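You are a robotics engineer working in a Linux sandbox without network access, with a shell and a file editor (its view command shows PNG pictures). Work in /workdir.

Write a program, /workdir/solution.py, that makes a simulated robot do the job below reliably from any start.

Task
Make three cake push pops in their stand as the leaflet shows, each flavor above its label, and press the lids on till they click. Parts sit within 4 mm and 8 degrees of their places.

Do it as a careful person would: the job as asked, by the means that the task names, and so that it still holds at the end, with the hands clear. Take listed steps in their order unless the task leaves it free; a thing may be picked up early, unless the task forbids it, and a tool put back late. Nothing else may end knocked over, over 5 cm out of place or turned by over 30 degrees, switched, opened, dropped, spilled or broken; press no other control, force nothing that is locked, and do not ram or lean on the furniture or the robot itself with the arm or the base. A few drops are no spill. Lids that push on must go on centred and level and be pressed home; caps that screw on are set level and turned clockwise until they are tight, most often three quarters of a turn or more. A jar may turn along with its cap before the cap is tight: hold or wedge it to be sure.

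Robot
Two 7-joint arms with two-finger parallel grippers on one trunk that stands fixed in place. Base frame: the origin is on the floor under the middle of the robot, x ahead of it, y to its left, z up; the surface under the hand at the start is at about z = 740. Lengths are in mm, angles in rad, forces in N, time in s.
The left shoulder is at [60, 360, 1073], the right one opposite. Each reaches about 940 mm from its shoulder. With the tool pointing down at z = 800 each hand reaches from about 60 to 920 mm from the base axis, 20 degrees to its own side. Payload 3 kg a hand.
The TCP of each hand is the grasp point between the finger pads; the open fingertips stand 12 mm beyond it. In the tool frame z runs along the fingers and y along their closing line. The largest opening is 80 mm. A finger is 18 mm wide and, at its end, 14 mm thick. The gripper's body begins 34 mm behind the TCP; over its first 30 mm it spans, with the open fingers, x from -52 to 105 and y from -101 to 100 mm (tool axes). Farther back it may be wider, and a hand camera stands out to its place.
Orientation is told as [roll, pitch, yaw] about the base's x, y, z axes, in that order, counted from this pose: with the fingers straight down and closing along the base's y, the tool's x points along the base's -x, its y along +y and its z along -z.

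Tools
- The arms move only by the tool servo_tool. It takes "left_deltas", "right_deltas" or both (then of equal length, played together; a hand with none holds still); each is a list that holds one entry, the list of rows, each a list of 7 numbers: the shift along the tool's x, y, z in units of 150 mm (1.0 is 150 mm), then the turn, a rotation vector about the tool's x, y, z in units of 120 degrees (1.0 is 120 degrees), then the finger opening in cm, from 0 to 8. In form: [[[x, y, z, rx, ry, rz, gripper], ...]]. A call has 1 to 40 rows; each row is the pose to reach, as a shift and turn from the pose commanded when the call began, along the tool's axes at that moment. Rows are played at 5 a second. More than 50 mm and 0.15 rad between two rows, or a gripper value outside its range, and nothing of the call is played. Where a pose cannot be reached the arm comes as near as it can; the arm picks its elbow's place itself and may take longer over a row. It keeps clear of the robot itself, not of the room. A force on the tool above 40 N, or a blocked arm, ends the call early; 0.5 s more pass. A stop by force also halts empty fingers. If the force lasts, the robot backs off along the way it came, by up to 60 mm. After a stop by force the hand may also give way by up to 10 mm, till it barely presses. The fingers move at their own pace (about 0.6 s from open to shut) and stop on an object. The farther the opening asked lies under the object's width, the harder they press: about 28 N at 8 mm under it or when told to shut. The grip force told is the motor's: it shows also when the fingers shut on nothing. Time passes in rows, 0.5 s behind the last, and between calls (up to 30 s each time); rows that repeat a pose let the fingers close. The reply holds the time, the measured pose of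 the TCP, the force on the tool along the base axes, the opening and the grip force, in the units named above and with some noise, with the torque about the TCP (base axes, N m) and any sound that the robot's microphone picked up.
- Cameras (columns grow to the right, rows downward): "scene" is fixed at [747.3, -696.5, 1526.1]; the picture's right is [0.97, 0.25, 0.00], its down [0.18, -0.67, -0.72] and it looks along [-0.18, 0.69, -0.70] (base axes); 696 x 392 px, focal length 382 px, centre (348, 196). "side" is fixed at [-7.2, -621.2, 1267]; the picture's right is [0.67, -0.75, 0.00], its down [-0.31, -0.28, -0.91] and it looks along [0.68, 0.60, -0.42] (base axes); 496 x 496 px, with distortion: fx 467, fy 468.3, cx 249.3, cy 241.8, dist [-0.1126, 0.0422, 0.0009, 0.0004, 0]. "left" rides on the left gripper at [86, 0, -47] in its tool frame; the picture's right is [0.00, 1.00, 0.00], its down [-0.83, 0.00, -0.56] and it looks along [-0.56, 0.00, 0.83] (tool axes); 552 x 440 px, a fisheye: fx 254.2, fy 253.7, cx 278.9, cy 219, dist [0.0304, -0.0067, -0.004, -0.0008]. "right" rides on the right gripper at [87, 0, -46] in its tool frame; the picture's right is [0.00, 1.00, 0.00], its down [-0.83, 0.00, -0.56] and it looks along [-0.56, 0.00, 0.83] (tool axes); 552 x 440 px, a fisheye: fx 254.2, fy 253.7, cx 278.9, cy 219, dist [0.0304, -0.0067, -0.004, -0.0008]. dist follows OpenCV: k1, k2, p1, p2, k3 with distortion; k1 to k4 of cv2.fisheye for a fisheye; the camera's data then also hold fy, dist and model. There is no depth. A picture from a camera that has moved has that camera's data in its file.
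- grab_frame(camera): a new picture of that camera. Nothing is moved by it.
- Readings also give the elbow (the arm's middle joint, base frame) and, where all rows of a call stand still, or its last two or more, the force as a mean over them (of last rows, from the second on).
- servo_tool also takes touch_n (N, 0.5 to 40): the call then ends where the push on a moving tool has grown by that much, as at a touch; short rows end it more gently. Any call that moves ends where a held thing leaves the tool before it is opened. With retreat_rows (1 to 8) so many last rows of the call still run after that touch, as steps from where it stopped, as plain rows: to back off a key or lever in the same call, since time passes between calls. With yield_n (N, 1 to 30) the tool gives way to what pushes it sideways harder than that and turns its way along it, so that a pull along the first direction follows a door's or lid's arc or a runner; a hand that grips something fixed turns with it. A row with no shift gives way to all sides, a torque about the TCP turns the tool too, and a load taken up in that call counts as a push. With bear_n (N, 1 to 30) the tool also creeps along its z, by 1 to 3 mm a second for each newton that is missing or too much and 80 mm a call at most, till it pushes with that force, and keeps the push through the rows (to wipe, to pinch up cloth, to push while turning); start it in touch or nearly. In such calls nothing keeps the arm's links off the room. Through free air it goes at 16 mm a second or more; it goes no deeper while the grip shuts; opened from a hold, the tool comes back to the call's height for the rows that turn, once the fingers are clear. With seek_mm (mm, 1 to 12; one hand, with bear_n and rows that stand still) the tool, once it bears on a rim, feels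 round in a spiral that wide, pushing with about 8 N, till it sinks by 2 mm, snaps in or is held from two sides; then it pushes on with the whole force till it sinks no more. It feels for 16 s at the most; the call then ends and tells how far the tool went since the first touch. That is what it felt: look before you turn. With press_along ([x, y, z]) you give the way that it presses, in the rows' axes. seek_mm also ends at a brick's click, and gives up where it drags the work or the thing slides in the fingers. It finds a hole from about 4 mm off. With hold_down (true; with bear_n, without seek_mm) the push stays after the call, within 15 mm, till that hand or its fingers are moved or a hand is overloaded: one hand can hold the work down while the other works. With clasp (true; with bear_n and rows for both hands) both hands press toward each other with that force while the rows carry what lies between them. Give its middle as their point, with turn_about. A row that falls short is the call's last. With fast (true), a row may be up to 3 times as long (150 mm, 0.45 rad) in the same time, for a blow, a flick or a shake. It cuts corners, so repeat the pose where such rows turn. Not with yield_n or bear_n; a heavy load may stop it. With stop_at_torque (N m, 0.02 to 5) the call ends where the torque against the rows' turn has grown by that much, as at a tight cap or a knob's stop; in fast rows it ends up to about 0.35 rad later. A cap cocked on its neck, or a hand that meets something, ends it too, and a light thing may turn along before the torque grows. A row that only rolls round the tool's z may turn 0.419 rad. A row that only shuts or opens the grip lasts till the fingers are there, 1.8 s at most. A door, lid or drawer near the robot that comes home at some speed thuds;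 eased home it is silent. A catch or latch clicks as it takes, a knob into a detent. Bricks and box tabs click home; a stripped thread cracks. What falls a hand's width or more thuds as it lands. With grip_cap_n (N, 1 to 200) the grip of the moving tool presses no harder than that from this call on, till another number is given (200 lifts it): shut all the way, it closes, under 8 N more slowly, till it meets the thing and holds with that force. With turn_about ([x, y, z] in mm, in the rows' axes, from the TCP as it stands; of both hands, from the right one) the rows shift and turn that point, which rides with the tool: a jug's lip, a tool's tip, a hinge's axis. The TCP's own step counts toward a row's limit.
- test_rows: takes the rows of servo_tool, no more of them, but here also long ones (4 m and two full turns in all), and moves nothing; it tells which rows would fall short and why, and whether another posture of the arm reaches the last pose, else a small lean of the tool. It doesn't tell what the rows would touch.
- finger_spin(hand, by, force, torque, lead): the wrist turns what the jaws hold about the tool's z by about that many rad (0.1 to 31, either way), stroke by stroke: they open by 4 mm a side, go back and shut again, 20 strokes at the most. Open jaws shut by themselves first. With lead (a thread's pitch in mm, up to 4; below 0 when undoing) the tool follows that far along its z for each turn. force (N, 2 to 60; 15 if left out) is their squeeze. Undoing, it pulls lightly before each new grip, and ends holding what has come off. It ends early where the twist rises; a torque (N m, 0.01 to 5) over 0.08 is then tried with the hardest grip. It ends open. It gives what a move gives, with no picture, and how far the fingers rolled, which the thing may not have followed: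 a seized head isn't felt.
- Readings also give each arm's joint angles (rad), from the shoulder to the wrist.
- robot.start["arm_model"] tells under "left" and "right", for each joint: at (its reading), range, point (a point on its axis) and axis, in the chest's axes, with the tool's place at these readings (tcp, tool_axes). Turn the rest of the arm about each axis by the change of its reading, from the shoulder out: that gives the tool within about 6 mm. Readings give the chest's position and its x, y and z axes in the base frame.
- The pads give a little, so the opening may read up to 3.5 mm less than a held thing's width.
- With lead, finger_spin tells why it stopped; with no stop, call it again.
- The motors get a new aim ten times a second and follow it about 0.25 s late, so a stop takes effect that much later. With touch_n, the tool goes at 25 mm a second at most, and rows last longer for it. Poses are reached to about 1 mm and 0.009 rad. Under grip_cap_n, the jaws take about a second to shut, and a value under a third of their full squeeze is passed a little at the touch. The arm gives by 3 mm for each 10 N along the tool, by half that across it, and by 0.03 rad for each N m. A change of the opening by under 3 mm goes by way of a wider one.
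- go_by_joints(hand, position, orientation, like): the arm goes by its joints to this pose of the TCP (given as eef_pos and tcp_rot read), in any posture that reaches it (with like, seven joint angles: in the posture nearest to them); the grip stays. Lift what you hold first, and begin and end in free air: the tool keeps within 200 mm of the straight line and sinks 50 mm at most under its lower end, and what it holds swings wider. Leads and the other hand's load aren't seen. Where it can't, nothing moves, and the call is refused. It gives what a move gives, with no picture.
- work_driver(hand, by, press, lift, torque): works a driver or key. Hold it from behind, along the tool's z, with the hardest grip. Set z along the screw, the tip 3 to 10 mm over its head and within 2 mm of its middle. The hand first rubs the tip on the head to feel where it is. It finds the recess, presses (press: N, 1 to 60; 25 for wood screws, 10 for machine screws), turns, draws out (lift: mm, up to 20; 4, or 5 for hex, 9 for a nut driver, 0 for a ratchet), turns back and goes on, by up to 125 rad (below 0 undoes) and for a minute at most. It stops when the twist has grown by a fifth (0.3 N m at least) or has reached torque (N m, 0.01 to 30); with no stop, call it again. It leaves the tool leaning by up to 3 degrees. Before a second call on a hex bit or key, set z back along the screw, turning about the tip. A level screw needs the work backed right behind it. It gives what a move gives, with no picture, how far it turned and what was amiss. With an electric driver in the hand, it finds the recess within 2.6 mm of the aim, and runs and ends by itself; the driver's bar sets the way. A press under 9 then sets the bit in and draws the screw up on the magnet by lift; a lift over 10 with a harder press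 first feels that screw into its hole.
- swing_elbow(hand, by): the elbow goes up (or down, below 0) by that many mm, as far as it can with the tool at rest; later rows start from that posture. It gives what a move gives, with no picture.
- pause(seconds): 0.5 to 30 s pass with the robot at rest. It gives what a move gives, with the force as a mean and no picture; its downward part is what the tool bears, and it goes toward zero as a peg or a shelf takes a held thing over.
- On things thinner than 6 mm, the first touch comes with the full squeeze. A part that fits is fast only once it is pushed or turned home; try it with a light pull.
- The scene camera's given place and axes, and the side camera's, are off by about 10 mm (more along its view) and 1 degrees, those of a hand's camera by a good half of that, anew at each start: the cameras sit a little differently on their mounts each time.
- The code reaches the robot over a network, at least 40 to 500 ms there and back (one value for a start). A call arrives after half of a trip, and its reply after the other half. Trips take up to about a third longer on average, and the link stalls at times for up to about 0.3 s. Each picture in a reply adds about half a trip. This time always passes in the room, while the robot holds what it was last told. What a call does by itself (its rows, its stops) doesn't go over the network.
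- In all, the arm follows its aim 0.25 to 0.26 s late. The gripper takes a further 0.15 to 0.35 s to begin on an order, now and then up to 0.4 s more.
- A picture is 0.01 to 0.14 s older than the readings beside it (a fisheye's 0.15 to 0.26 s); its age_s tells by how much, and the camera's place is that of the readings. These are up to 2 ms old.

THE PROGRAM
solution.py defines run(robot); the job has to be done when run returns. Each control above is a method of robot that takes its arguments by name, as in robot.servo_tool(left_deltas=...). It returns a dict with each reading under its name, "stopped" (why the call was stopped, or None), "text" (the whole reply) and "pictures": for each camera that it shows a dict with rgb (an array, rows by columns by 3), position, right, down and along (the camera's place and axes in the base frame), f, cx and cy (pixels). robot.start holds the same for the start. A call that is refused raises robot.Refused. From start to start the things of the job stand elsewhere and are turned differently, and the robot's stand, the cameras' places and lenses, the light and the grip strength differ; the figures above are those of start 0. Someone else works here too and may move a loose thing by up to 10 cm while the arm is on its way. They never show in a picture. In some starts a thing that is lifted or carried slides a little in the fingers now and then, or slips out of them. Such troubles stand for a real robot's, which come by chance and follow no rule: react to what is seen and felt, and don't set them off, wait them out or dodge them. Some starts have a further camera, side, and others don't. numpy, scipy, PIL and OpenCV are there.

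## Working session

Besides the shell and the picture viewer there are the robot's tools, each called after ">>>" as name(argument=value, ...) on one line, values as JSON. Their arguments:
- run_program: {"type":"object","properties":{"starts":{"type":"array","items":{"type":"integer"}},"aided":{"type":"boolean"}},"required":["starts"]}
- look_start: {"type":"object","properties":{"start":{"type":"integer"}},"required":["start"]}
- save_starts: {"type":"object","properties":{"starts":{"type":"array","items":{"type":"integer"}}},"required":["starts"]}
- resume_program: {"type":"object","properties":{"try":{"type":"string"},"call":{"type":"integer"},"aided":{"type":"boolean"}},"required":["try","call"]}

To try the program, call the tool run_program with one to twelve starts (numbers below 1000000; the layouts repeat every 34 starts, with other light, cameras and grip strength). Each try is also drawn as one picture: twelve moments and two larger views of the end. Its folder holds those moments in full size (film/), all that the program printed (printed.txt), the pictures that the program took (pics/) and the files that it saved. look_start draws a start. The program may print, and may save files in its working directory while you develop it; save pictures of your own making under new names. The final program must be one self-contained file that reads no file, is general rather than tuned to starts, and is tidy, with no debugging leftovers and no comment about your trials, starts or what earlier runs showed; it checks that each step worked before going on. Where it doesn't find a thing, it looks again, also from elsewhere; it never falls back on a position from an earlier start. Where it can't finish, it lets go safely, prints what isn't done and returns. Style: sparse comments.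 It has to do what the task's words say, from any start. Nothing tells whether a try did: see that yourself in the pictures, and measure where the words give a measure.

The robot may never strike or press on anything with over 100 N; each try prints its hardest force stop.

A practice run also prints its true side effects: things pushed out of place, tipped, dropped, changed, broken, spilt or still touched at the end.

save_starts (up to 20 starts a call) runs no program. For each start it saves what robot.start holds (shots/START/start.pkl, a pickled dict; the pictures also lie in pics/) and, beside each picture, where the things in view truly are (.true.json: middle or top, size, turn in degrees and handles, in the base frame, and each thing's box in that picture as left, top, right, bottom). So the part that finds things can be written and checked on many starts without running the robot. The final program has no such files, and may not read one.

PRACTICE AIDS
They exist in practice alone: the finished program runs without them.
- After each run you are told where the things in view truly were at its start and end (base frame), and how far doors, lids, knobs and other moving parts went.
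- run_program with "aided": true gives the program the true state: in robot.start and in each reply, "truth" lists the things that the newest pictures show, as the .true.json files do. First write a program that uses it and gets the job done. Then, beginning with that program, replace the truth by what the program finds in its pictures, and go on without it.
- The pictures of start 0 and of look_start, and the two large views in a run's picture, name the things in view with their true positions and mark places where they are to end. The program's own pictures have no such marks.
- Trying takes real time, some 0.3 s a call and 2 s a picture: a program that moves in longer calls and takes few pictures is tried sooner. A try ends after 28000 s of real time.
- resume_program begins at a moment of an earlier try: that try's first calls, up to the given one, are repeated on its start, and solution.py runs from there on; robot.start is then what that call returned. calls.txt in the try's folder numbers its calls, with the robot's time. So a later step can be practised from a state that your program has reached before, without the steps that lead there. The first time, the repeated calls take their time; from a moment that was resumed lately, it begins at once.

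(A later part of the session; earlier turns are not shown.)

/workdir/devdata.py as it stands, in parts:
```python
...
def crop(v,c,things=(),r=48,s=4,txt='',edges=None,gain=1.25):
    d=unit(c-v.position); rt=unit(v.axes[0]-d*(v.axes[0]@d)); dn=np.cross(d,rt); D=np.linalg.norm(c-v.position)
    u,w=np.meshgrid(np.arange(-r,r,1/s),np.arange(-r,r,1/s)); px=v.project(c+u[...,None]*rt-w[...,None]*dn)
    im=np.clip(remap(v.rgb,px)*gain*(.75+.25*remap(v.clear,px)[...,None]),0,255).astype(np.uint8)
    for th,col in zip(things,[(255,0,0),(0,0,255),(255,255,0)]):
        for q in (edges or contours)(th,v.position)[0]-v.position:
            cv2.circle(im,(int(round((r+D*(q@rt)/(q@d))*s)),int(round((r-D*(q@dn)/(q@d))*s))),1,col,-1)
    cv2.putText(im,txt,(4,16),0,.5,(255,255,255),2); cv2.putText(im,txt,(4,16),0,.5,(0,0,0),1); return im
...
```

>>> run_program(starts=[5100,5101,5104,5105,5106,5118,5119,5123,5126,5128,5130,5132])

```text
start 5100: the program ran to its end; ended at 753 s after 283 calls; force stops 0; side effects: none; picture: runs/035_start5100/film.png
truly, at the start (base frame, mm): push pop stand middle [583.0, 126.0, 775.0], turned -13.0 degrees; push pop tube middle [621.0, 335.0, 773.0], turned -64.0 degrees; push pop tube middle [585.0, 409.0, 773.0], turned -64.0 degrees; push pop tube middle [547.0, 486.0, 773.0], turned -64.0 degrees; cocoa sponge round middle [496.0, -75.0, 752.0], turned 77.0 degrees; berry sponge round middle [687.0, -2.0, 752.0], turned -84.0 degrees; lemon sponge round middle [480.0, -154.0, 752.0], turned -150.0 degrees; moss sponge round middle [851.0, -208.0, 761.0], turned 16.0 degrees; moss sponge round middle [945.0, -268.0, 761.0], turned -108.0 degrees; moss sponge round middle [680.0, -88.0, 769.0], turned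 32.0 degrees; push pop lid middle [595.0, -346.0, 752.0], turned -133.0 degrees; push pop lid middle [588.0, 0.0, 752.0], turned -45.0 degrees; push pop lid middle [669.0, -242.0, 760.0], turned 128.0 degrees; marble sponge board middle [668.0, -180.0, 744.0], turned -90.0 degrees; marble tube board middle [589.0, 413.0, 748.0], turned -64.0 degrees
truly, at the end (base frame, mm): push pop stand middle [583.0, 126.0, 775.0], turned -13.0 degrees; push pop tube middle [667.0, 106.0, 814.0], turned -171.0 degrees; push pop tube middle [583.0, 127.0, 814.0], turned -171.0 degrees; push pop tube middle [502.0, 146.0, 814.0], turned -180.0 degrees; cocoa sponge round middle [501.0, 144.0, 826.0], turned 80.0 degrees; berry sponge round middle [581.0, 127.0, 826.0], turned -83.0 degrees; lemon sponge round middle [666.0, 106.0, 826.0], turned -149.0 degrees; moss sponge round middle [582.0, 128.0, 860.0], turned 10.0 degrees; moss sponge round middle [501.0, 146.0, 860.0], turned 70.0 degrees; moss sponge round middle [667.0, 104.0, 860.0], turned 34.0 degrees; push pop lid middle [502.0, 146.0, 882.0], turned -138.0 degrees; push pop lid middle [667.0, 106.0, 882.0], turned -58.0 degrees; push pop lid middle [583.0, 127.0, 882.0], turned 129.0 degrees; marble tube board middle [589.0, 413.0, 748.0], turned -64.0 degrees

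start 5101: the program ran to its end; ended at 1004 s after 333 calls; force stops 0; side effects: none; picture: runs/035_start5101/film.png
truly, at the start (base frame, mm): push pop stand middle [646.0, 60.0, 775.0], turned -91.0 degrees; push pop tube middle [713.0, 254.0, 773.0], turned -93.0 degrees; push pop tube middle [717.0, 336.0, 773.0], turned -93.0 degrees; push pop tube middle [722.0, 422.0, 773.0], turned -93.0 degrees; cocoa sponge round middle [718.0, -399.0, 752.0], turned -179.0 degrees; berry sponge round middle [516.0, -1.0, 752.0], turned -108.0 degrees; lemon sponge round middle [600.0, -132.0, 760.0], turned -126.0 degrees; moss sponge round middle [718.0, -212.0, 769.0], turned -24.0 degrees; moss sponge round middle [784.0, 91.0, 761.0], turned 89.0 degrees; moss sponge round middle [416.0, -246.0, 761.0], turned -31.0 degrees; push pop lid middle [711.0, -306.0, 760.0], turned 100.0 degrees; push pop lid middle [769.0, -96.0, 757.0], turned 18.0 degrees; push pop lid middle [889.0, -378.0, 752.0], turned 83.0 degrees; marble sponge board middle [675.0, -220.0, 744.0], turned -88.0 degrees; marble tube board middle [723.0, 338.0, 748.0], turned -93.0 degrees
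truly, at the end (base frame, mm): push pop stand middle [646.0, 60.0, 775.0], turned -91.0 degrees; push pop tube middle [646.0, 60.0, 814.0], turned -166.0 degrees; push pop tube middle [647.0, 145.0, 814.0], turned -153.0 degrees; push pop tube middle [644.0, -25.0, 814.0], turned -8.0 degrees; cocoa sponge round middle [646.0, 145.0, 826.0], turned 135.0 degrees; berry sponge round middle [645.0, 59.0, 826.0], turned -108.0 degrees; lemon sponge round middle [644.0, -26.0, 826.0], turned -127.0 degrees; moss sponge round middle [644.0, -25.0, 860.0], turned -26.0 degrees; moss sponge round middle [644.0, 59.0, 860.0], turned 88.0 degrees; moss sponge round middle [647.0, 145.0, 860.0], turned -103.0 degrees; push pop lid middle [644.0, -25.0, 882.0], turned 140.0 degrees; push pop lid middle [647.0, 145.0, 882.0], turned 24.0 degrees; push pop lid middle [646.0, 60.0, 882.0], turned 25.0 degrees
Slipped out of the fingers: lid

start 5104: the program ran to its end; ended at 943 s after 315 calls; force stops 0; side effects: none; picture: runs/035_start5104/film.png
truly, at the start (base frame, mm): push pop stand middle [549.0, 236.0, 775.0], turned -166.0 degrees; push pop tube middle [740.0, 405.0, 773.0], turned -75.0 degrees; push pop tube middle [719.0, 484.0, 773.0], turned -75.0 degrees; push pop tube middle [696.0, 567.0, 773.0], turned -75.0 degrees; cocoa sponge round middle [772.0, -16.0, 758.0], turned -98.0 degrees; berry sponge round middle [543.0, 48.0, 759.0], turned -60.0 degrees; lemon sponge round middle [519.0, -178.0, 760.0], turned -56.0 degrees; moss sponge round middle [809.0, -171.0, 761.0], turned -102.0 degrees; moss sponge round middle [908.0, -153.0, 761.0], turned -123.0 degrees; moss sponge round middle [605.0, 121.0, 761.0], turned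 105.0 degrees; push pop lid middle [751.0, 229.0, 752.0], turned -107.0 degrees; push pop lid middle [623.0, -95.0, 760.0], turned 73.0 degrees; push pop lid middle [624.0, -239.0, 752.0], turned -56.0 degrees; marble sponge board middle [633.0, -88.0, 744.0], turned -97.0 degrees; marble tube board middle [724.0, 488.0, 748.0], turned -75.0 degrees
truly, at the end (base frame, mm): push pop stand middle [549.0, 236.0, 775.0], turned -166.0 degrees; push pop tube middle [549.0, 237.0, 814.0], turned -146.0 degrees; push pop tube middle [468.0, 216.0, 814.0], turned -145.0 degrees; push pop tube middle [631.0, 257.0, 814.0], turned -178.0 degrees; cocoa sponge round middle [630.0, 258.0, 826.0], turned -34.0 degrees; berry sponge round middle [550.0, 235.0, 826.0], turned -61.0 degrees; lemon sponge round middle [467.0, 216.0, 826.0], turned -57.0 degrees; moss sponge round middle [548.0, 238.0, 860.0], turned -73.0 degrees; moss sponge round middle [468.0, 215.0, 860.0], turned 33.0 degrees; moss sponge round middle [631.0, 256.0, 860.0], turned 104.0 degrees; push pop lid middle [631.0, 257.0, 882.0], turned -108.0 degrees; push pop lid middle [549.0, 237.0, 882.0], turned 74.0 degrees; push pop lid middle [468.0, 216.0, 882.0], turned -102.0 degrees

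start 5105: the program ran to its end; ended at 913 s after 328 calls; force stops 0; side effects: none; picture: runs/035_start5105/film.png
truly, at the start (base frame, mm): push pop stand middle [566.0, 58.0, 775.0], turned -88.0 degrees; push pop tube middle [723.0, 117.0, 773.0], turned -92.0 degrees; push pop tube middle [727.0, 198.0, 773.0], turned -92.0 degrees; push pop tube middle [730.0, 285.0, 773.0], turned -92.0 degrees; cocoa sponge round middle [716.0, -414.0, 757.0], turned 15.0 degrees; berry sponge round middle [536.0, -222.0, 752.0], turned -53.0 degrees; lemon sponge round middle [675.0, -217.0, 760.0], turned -47.0 degrees; moss sponge round middle [668.0, -110.0, 761.0], turned 159.0 degrees; moss sponge round middle [668.0, 0.0, 761.0], turned -163.0 degrees; moss sponge round middle [923.0, -288.0, 761.0], turned 156.0 degrees; push pop lid middle [818.0, -46.0, 752.0], turned -2.0 degrees; push pop lid middle [666.0, -308.0, 760.0], turned 90.0 degrees; push pop lid middle [425.0, -245.0, 752.0], turned 116.0 degrees; marble tube board middle [733.0, 200.0, 748.0], turned -92.0 degrees; marble sponge board middle [718.0, -280.0, 744.0], turned -90.0 degrees
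truly, at the end (base frame, mm): push pop stand middle [566.0, 58.0, 775.0], turned -88.0 degrees; push pop tube middle [565.0, 58.0, 814.0], turned -173.0 degrees; push pop tube middle [563.0, 143.0, 814.0], turned -164.0 degrees; push pop tube middle [569.0, -27.0, 814.0], turned -12.0 degrees; cocoa sponge round middle [562.0, 144.0, 826.0], turned 67.0 degrees; berry sponge round middle [564.0, 58.0, 826.0], turned 0.0 degrees; lemon sponge round middle [569.0, -28.0, 826.0], turned -45.0 degrees; moss sponge round middle [569.0, -27.0, 860.0], turned 162.0 degrees; moss sponge round middle [567.0, 58.0, 860.0], turned -160.0 degrees; moss sponge round middle [564.0, 143.0, 860.0], turned -105.0 degrees; push pop lid middle [565.0, 58.0, 882.0], turned 105.0 degrees; push pop lid middle [569.0, -27.0, 882.0], turned 122.0 degrees; push pop lid middle [563.0, 143.0, 882.0], turned 121.0 degrees

start 5106: the program ran to its end; ended at 718 s after 260 calls; force stops 0; side effects: none; picture: runs/035_start5106/film.png
truly, at the start (base frame, mm): push pop stand middle [551.0, 30.0, 775.0], turned -40.0 degrees; push pop tube middle [568.0, 214.0, 773.0], turned -101.0 degrees; push pop tube middle [584.0, 294.0, 773.0], turned -101.0 degrees; push pop tube middle [601.0, 378.0, 773.0], turned -101.0 degrees; cocoa sponge round middle [543.0, -172.0, 752.0], turned -166.0 degrees; berry sponge round middle [676.0, -230.0, 760.0], turned 149.0 degrees; lemon sponge round middle [672.0, -313.0, 760.0], turned 94.0 degrees; moss sponge round middle [902.0, -375.0, 761.0], turned 0.0 degrees; moss sponge round middle [808.0, 10.0, 761.0], turned -112.0 degrees; moss sponge round middle [720.0, -416.0, 765.0], turned 166.0 degrees; push pop lid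 middle [851.0, -275.0, 757.0], turned 5.0 degrees; push pop lid middle [812.0, -155.0, 758.0], turned -177.0 degrees; push pop lid middle [542.0, -309.0, 752.0], turned -160.0 degrees; marble sponge board middle [718.0, -280.0, 744.0], turned -90.0 degrees; marble tube board middle [590.0, 295.0, 748.0], turned -101.0 degrees; push pop leaflet middle [964.0, 41.0, 873.0], turned -91.0 degrees
truly, at the end (base frame, mm): push pop stand middle [551.0, 30.0, 775.0], turned -40.0 degrees; push pop tube middle [487.0, 86.0, 814.0], turned -177.0 degrees; push pop tube middle [552.0, 31.0, 814.0], turned -179.0 degrees; push pop tube middle [615.0, -25.0, 814.0], turned 167.0 degrees; cocoa sponge round middle [487.0, 86.0, 826.0], turned -169.0 degrees; berry sponge round middle [551.0, 32.0, 826.0], turned 146.0 degrees; lemon sponge round middle [615.0, -24.0, 826.0], turned 91.0 degrees; moss sponge round middle [487.0, 86.0, 860.0], turned -10.0 degrees; moss sponge round middle [551.0, 31.0, 860.0], turned -32.0 degrees; moss sponge round middle [614.0, -27.0, 860.0], turned 168.0 degrees; push pop lid middle [552.0, 31.0, 882.0], turned -44.0 degrees; push pop lid middle [487.0, 86.0, 882.0], turned -89.0 degrees; push pop lid middle [615.0, -25.0, 882.0], turned -161.0 degrees; marble tube board middle [591.0, 295.0, 748.0], turned -101.0 degrees

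start 5118: the program ran to its end; ended at 817 s after 283 calls; force stops 0; side effects: none; picture: runs/035_start5118/film.png
truly, at the start (base frame, mm): push pop stand middle [512.0, 185.0, 775.0], turned -153.0 degrees; push pop tube middle [612.0, 433.0, 773.0], turned -56.0 degrees; push pop tube middle [566.0, 501.0, 773.0], turned -56.0 degrees; push pop tube middle [519.0, 573.0, 773.0], turned -56.0 degrees; cocoa sponge round middle [484.0, 16.0, 752.0], turned 158.0 degrees; berry sponge round middle [699.0, 116.0, 752.0], turned 121.0 degrees; lemon sponge round middle [619.0, 16.0, 760.0], turned -9.0 degrees; moss sponge round middle [772.0, 139.0, 761.0], turned -83.0 degrees; moss sponge round middle [763.0, 334.0, 761.0], turned 50.0 degrees; moss sponge round middle [887.0, -64.0, 761.0], turned -79.0 degrees; push pop lid middle [711.0, -131.0, 760.0], turned -136.0 degrees; push pop lid middle [735.0, -275.0, 752.0], turned -54.0 degrees; push pop lid middle [745.0, 37.0, 760.0], turned -8.0 degrees; marble sponge board middle [668.0, -80.0, 744.0], turned -90.0 degrees; marble tube board middle [570.0, 506.0, 748.0], turned -56.0 degrees
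truly, at the end (base frame, mm): push pop stand middle [512.0, 185.0, 775.0], turned -153.0 degrees; push pop tube middle [587.0, 224.0, 814.0], turned -162.0 degrees; push pop tube middle [512.0, 186.0, 814.0], turned 161.0 degrees; push pop tube middle [438.0, 146.0, 814.0], turned 155.0 degrees; cocoa sponge round middle [588.0, 224.0, 826.0], turned 155.0 degrees; berry sponge round middle [512.0, 185.0, 826.0], turned 120.0 degrees; lemon sponge round middle [438.0, 146.0, 826.0], turned -20.0 degrees; moss sponge round middle [512.0, 186.0, 860.0], turned -100.0 degrees; moss sponge round middle [588.0, 224.0, 860.0], turned 49.0 degrees; moss sponge round middle [438.0, 146.0, 860.0], turned 38.0 degrees; push pop lid middle [512.0, 186.0, 882.0], turned -139.0 degrees; push pop lid middle [438.0, 146.0, 882.0], turned -57.0 degrees; push pop lid middle [587.0, 224.0, 882.0], turned -64.0 degrees; marble tube board middle [570.0, 506.0, 748.0], turned -56.0 degrees

start 5119: the program ran to its end; ended at 868 s after 305 calls; force stops 0; side effects: none; picture: runs/035_start5119/film.png
truly, at the start (base frame, mm): push pop stand middle [682.0, 139.0, 775.0], turned -89.0 degrees; push pop tube middle [608.0, 342.0, 773.0], turned -97.0 degrees; push pop tube middle [618.0, 423.0, 773.0], turned -97.0 degrees; push pop tube middle [628.0, 509.0, 773.0], turned -97.0 degrees; cocoa sponge round middle [748.0, -129.0, 760.0], turned -108.0 degrees; berry sponge round middle [567.0, 20.0, 752.0], turned 97.0 degrees; lemon sponge round middle [579.0, -204.0, 760.0], turned -4.0 degrees; moss sponge round middle [446.0, 129.0, 761.0], turned 77.0 degrees; moss sponge round middle [722.0, -193.0, 769.0], turned -79.0 degrees; moss sponge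 round middle [436.0, 35.0, 761.0], turned -99.0 degrees; push pop lid middle [539.0, 152.0, 752.0], turned 103.0 degrees; push pop lid middle [668.0, -293.0, 756.0], turned -111.0 degrees; push pop lid middle [871.0, -171.0, 752.0], turned 125.0 degrees; marble sponge board middle [685.0, -154.0, 744.0], turned -96.0 degrees; marble tube board middle [624.0, 424.0, 748.0], turned -97.0 degrees
truly, at the end (base frame, mm): push pop stand middle [682.0, 139.0, 775.0], turned -89.0 degrees; push pop tube middle [680.0, 224.0, 814.0], turned -166.0 degrees; push pop tube middle [682.0, 55.0, 814.0], turned -176.0 degrees; push pop tube middle [683.0, 139.0, 814.0], turned 138.0 degrees; cocoa sponge round middle [680.0, 223.0, 826.0], turned -108.0 degrees; berry sponge round middle [682.0, 140.0, 826.0], turned 98.0 degrees; lemon sponge round middle [681.0, 54.0, 826.0], turned -25.0 degrees; moss sponge round middle [681.0, 224.0, 860.0], turned 78.0 degrees; moss sponge round middle [682.0, 55.0, 860.0], turned -85.0 degrees; moss sponge round middle [683.0, 141.0, 860.0], turned -98.0 degrees; push pop lid middle [682.0, 55.0, 882.0], turned 67.0 degrees; push pop lid middle [683.0, 139.0, 882.0], turned -153.0 degrees; push pop lid middle [680.0, 224.0, 882.0], turned -56.0 degrees; marble tube board middle [624.0, 424.0, 748.0], turned -97.0 degrees

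start 5123: the program ran to its end; ended at 784 s after 274 calls; force stops 0; side effects: none; picture: runs/035_start5123/film.png
truly, at the start (base frame, mm): push pop stand middle [658.0, -50.0, 775.0], turned -90.0 degrees; push pop tube middle [652.0, 184.0, 773.0], turned -92.0 degrees; push pop tube middle [656.0, 265.0, 773.0], turned -92.0 degrees; push pop tube middle [659.0, 352.0, 773.0], turned -92.0 degrees; cocoa sponge round middle [630.0, -536.0, 752.0], turned -165.0 degrees; berry sponge round middle [656.0, -230.0, 760.0], turned 51.0 degrees; lemon sponge round middle [467.0, -224.0, 752.0], turned -134.0 degrees; moss sponge round middle [618.0, -400.0, 769.0], turned -4.0 degrees; moss sponge round middle [748.0, 13.0, 761.0], turned -69.0 degrees; moss sponge round middle [481.0, -319.0, 761.0], turned -63.0 degrees; push pop lid middle [752.0, -203.0, 758.0], turned -70.0 degrees; push pop lid middle [542.0, -81.0, 752.0], turned -40.0 degrees; push pop lid middle [946.0, -370.0, 752.0], turned -10.0 degrees; marble tube board middle [662.0, 267.0, 748.0], turned -92.0 degrees; marble sponge board middle [668.0, -330.0, 744.0], turned -90.0 degrees
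truly, at the end (base frame, mm): push pop stand middle [658.0, -50.0, 775.0], turned -90.0 degrees; push pop tube middle [657.0, 34.0, 814.0], turned -169.0 degrees; push pop tube middle [658.0, -50.0, 814.0], turned 147.0 degrees; push pop tube middle [657.0, -135.0, 814.0], turned 166.0 degrees; cocoa sponge round middle [658.0, 34.0, 826.0], turned -165.0 degrees; berry sponge round middle [660.0, -52.0, 826.0], turned 51.0 degrees; lemon sponge round middle [657.0, -136.0, 826.0], turned -134.0 degrees; moss sponge round middle [658.0, -136.0, 860.0], turned -4.0 degrees; moss sponge round middle [658.0, 34.0, 860.0], turned -70.0 degrees; moss sponge round middle [658.0, -51.0, 860.0], turned -63.0 degrees; push pop lid middle [658.0, -50.0, 882.0], turned -70.0 degrees; push pop lid middle [657.0, -135.0, 882.0], turned -25.0 degrees; push pop lid middle [657.0, 34.0, 882.0], turned -145.0 degrees

start 5126: the program ran to its end; ended at 965 s after 327 calls; force stops 0; side effects: none; picture: runs/035_start5126/film.png
truly, at the start (base frame, mm): push pop stand middle [726.0, 89.0, 775.0], turned -90.0 degrees; push pop tube middle [712.0, 331.0, 773.0], turned -82.0 degrees; push pop tube middle [701.0, 412.0, 773.0], turned -82.0 degrees; push pop tube middle [689.0, 498.0, 773.0], turned -82.0 degrees; cocoa sponge round middle [891.0, -253.0, 752.0], turned -49.0 degrees; berry sponge round middle [516.0, -343.0, 752.0], turned 12.0 degrees; lemon sponge round middle [516.0, -151.0, 752.0], turned 60.0 degrees; moss sponge round middle [814.0, 53.0, 761.0], turned 47.0 degrees; moss sponge round middle [595.0, 160.0, 761.0], turned 104.0 degrees; moss sponge round middle [509.0, -262.0, 761.0], turned 135.0 degrees; push pop lid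 middle [653.0, -96.0, 760.0], turned -139.0 degrees; push pop lid middle [773.0, -98.0, 760.0], turned 180.0 degrees; push pop lid middle [793.0, -294.0, 760.0], turned -111.0 degrees; marble sponge board middle [718.0, -180.0, 744.0], turned -90.0 degrees; marble tube board middle [707.0, 415.0, 748.0], turned -82.0 degrees
truly, at the end (base frame, mm): push pop stand middle [726.0, 89.0, 775.0], turned -90.0 degrees; push pop tube middle [726.0, 88.0, 814.0], turned -160.0 degrees; push pop tube middle [726.0, 173.0, 814.0], turned -152.0 degrees; push pop tube middle [725.0, 4.0, 814.0], turned -11.0 degrees; cocoa sponge round middle [725.0, 173.0, 826.0], turned -3.0 degrees; berry sponge round middle [725.0, 88.0, 826.0], turned -176.0 degrees; lemon sponge round middle [725.0, 3.0, 826.0], turned 89.0 degrees; moss sponge round middle [725.0, 173.0, 860.0], turned -146.0 degrees; moss sponge round middle [724.0, 3.0, 860.0], turned 156.0 degrees; moss sponge round middle [725.0, 87.0, 860.0], turned 135.0 degrees; push pop lid middle [726.0, 88.0, 882.0], turned -97.0 degrees; push pop lid middle [726.0, 173.0, 882.0], turned 127.0 degrees; push pop lid middle [725.0, 4.0, 882.0], turned -73.0 degrees

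start 5128: the program ran to its end; ended at 822 s after 294 calls; force stops 0; side effects: none; picture: runs/035_start5128/film.png
truly, at the start (base frame, mm): push pop stand middle [673.0, 221.0, 775.0], turned -91.0 degrees; push pop tube middle [658.0, 458.0, 773.0], turned -57.0 degrees; push pop tube middle [614.0, 527.0, 773.0], turned -57.0 degrees; push pop tube middle [568.0, 599.0, 773.0], turned -57.0 degrees; cocoa sponge round middle [780.0, 25.0, 760.0], turned -53.0 degrees; berry sponge round middle [773.0, 199.0, 752.0], turned 120.0 degrees; lemon sponge round middle [582.0, 144.0, 752.0], turned 126.0 degrees; moss sponge round middle [482.0, 232.0, 761.0], turned -65.0 degrees; moss sponge round middle [781.0, 320.0, 761.0], turned -158.0 degrees; moss sponge round middle [886.0, -106.0, 761.0], turned -52.0 degrees; push pop lid middle [666.0, -75.0, 760.0], turned 101.0 degrees; push pop lid middle [681.0, 16.0, 760.0], turned 110.0 degrees; push pop lid middle [438.0, -95.0, 752.0], turned 107.0 degrees; marble sponge board middle [668.0, -80.0, 744.0], turned -90.0 degrees; marble tube board middle [618.0, 532.0, 748.0], turned -57.0 degrees
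truly, at the end (base frame, mm): push pop stand middle [673.0, 221.0, 775.0], turned -91.0 degrees; push pop tube middle [672.0, 221.0, 814.0], turned 145.0 degrees; push pop tube middle [675.0, 305.0, 814.0], turned -144.0 degrees; push pop tube middle [672.0, 135.0, 814.0], turned -174.0 degrees; cocoa sponge round middle [674.0, 304.0, 826.0], turned -130.0 degrees; berry sponge round middle [673.0, 221.0, 826.0], turned 118.0 degrees; lemon sponge round middle [672.0, 136.0, 826.0], turned 125.0 degrees; moss sponge round middle [671.0, 220.0, 860.0], turned -67.0 degrees; moss sponge round middle [672.0, 135.0, 860.0], turned -160.0 degrees; moss sponge round middle [673.0, 306.0, 860.0], turned 152.0 degrees; push pop lid middle [672.0, 221.0, 882.0], turned 145.0 degrees; push pop lid middle [672.0, 135.0, 882.0], turned 108.0 degrees; push pop lid middle [675.0, 305.0, 882.0], turned 111.0 degrees; marble tube board middle [618.0, 532.0, 748.0], turned -57.0 degrees
Slipped out of the fingers: lid

start 5130: the program ran to its end; ended at 847 s after 274 calls; force stops 0; side effects: none; picture: runs/035_start5130/film.png
truly, at the start (base frame, mm): push pop stand middle [568.0, 112.0, 775.0], turned 0.0 degrees; push pop tube middle [671.0, 280.0, 773.0], turned -81.0 degrees; push pop tube middle [658.0, 361.0, 773.0], turned -81.0 degrees; push pop tube middle [644.0, 446.0, 773.0], turned -81.0 degrees; cocoa sponge round middle [750.0, -275.0, 760.0], turned 73.0 degrees; berry sponge round middle [768.0, -442.0, 752.0], turned -13.0 degrees; lemon sponge round middle [628.0, -129.0, 760.0], turned 112.0 degrees; moss sponge round middle [875.0, -347.0, 761.0], turned 92.0 degrees; moss sponge round middle [421.0, -116.0, 761.0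], turned -126.0 degrees; moss sponge round middle [735.0, -366.0, 765.0], turned 127.0 degrees; push pop lid middle [487.0, -346.0, 752.0], turned 31.0 degrees; push pop lid middle [557.0, -7.0, 752.0], turned -170.0 degrees; push pop lid middle [914.0, -223.0, 752.0], turned 129.0 degrees; marble sponge board middle [668.0, -230.0, 744.0], turned -90.0 degrees; marble tube board middle [663.0, 364.0, 748.0], turned -81.0 degrees; push pop leaflet middle [907.0, 158.0, 873.0], turned -97.0 degrees
truly, at the end (base frame, mm): push pop stand middle [568.0, 112.0, 775.0], turned 0.0 degrees; push pop tube middle [483.0, 112.0, 814.0], turned -167.0 degrees; push pop tube middle [567.0, 112.0, 814.0], turned -165.0 degrees; push pop tube middle [652.0, 112.0, 814.0], turned -173.0 degrees; cocoa sponge round middle [482.0, 113.0, 826.0], turned 74.0 degrees; berry sponge round middle [566.0, 111.0, 826.0], turned -12.0 degrees; lemon sponge round middle [653.0, 113.0, 826.0], turned 113.0 degrees; moss sponge round middle [483.0, 112.0, 860.0], turned -163.0 degrees; moss sponge round middle [567.0, 114.0, 860.0], turned -126.0 degrees; moss sponge round middle [651.0, 113.0, 860.0], turned 126.0 degrees; push pop lid middle [567.0, 112.0, 882.0], turned 31.0 degrees; push pop lid middle [652.0, 112.0, 882.0], turned -110.0 degrees; push pop lid middle [483.0, 112.0, 882.0], turned -36.0 degrees

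start 5132: the program ran to its end; ended at 1021 s after 372 calls; force stops 0; side effects: none; picture: runs/035_start5132/film.png
truly, at the start (base frame, mm): push pop stand middle [698.0, -7.0, 775.0], turned -94.0 degrees; push pop tube middle [721.0, 210.0, 773.0], turned -86.0 degrees; push pop tube middle [715.0, 292.0, 773.0], turned -86.0 degrees; push pop tube middle [709.0, 378.0, 773.0], turned -86.0 degrees; cocoa sponge round middle [794.0, -316.0, 760.0], turned 80.0 degrees; berry sponge round middle [802.0, -108.0, 752.0], turned 134.0 degrees; lemon sponge round middle [499.0, -322.0, 752.0], turned 138.0 degrees; moss sponge round middle [745.0, -450.0, 761.0], turned -74.0 degrees; moss sponge round middle [551.0, 10.0, 761.0], turned 143.0 degrees; moss sponge round middle [919.0, -266.0, 761.0], turned 166.0 degrees; push pop lid middle [713.0, -331.0, 760.0], turned 92.0 degrees; push pop lid middle [819.0, 53.0, 752.0], turned -129.0 degrees; push pop lid middle [647.0, -193.0, 760.0], turned 177.0 degrees; marble sponge board middle [704.0, -295.0, 744.0], turned -84.0 degrees; marble tube board middle [721.0, 295.0, 748.0], turned -86.0 degrees
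truly, at the end (base frame, mm): push pop stand middle [698.0, -7.0, 775.0], turned -94.0 degrees; push pop tube middle [698.0, -7.0, 814.0], turned -170.0 degrees; push pop tube middle [705.0, 78.0, 814.0], turned -166.0 degrees; push pop tube middle [691.0, -92.0, 814.0], turned -16.0 degrees; cocoa sponge round middle [705.0, 78.0, 826.0], turned -178.0 degrees; berry sponge round middle [697.0, -8.0, 826.0], turned 137.0 degrees; lemon sponge round middle [691.0, -94.0, 826.0], turned 141.0 degrees; moss sponge round middle [691.0, -92.0, 860.0], turned -68.0 degrees; moss sponge round middle [696.0, -9.0, 860.0], turned 147.0 degrees; moss sponge round middle [706.0, 78.0, 860.0], turned 118.0 degrees; push pop lid middle [691.0, -92.0, 882.0], turned 131.0 degrees; push pop lid middle [705.0, 78.0, 882.0], turned -89.0 degrees; push pop lid middle [698.0, -7.0, 882.0], turned -180.0 degrees
Not seated, trying again: moss
```

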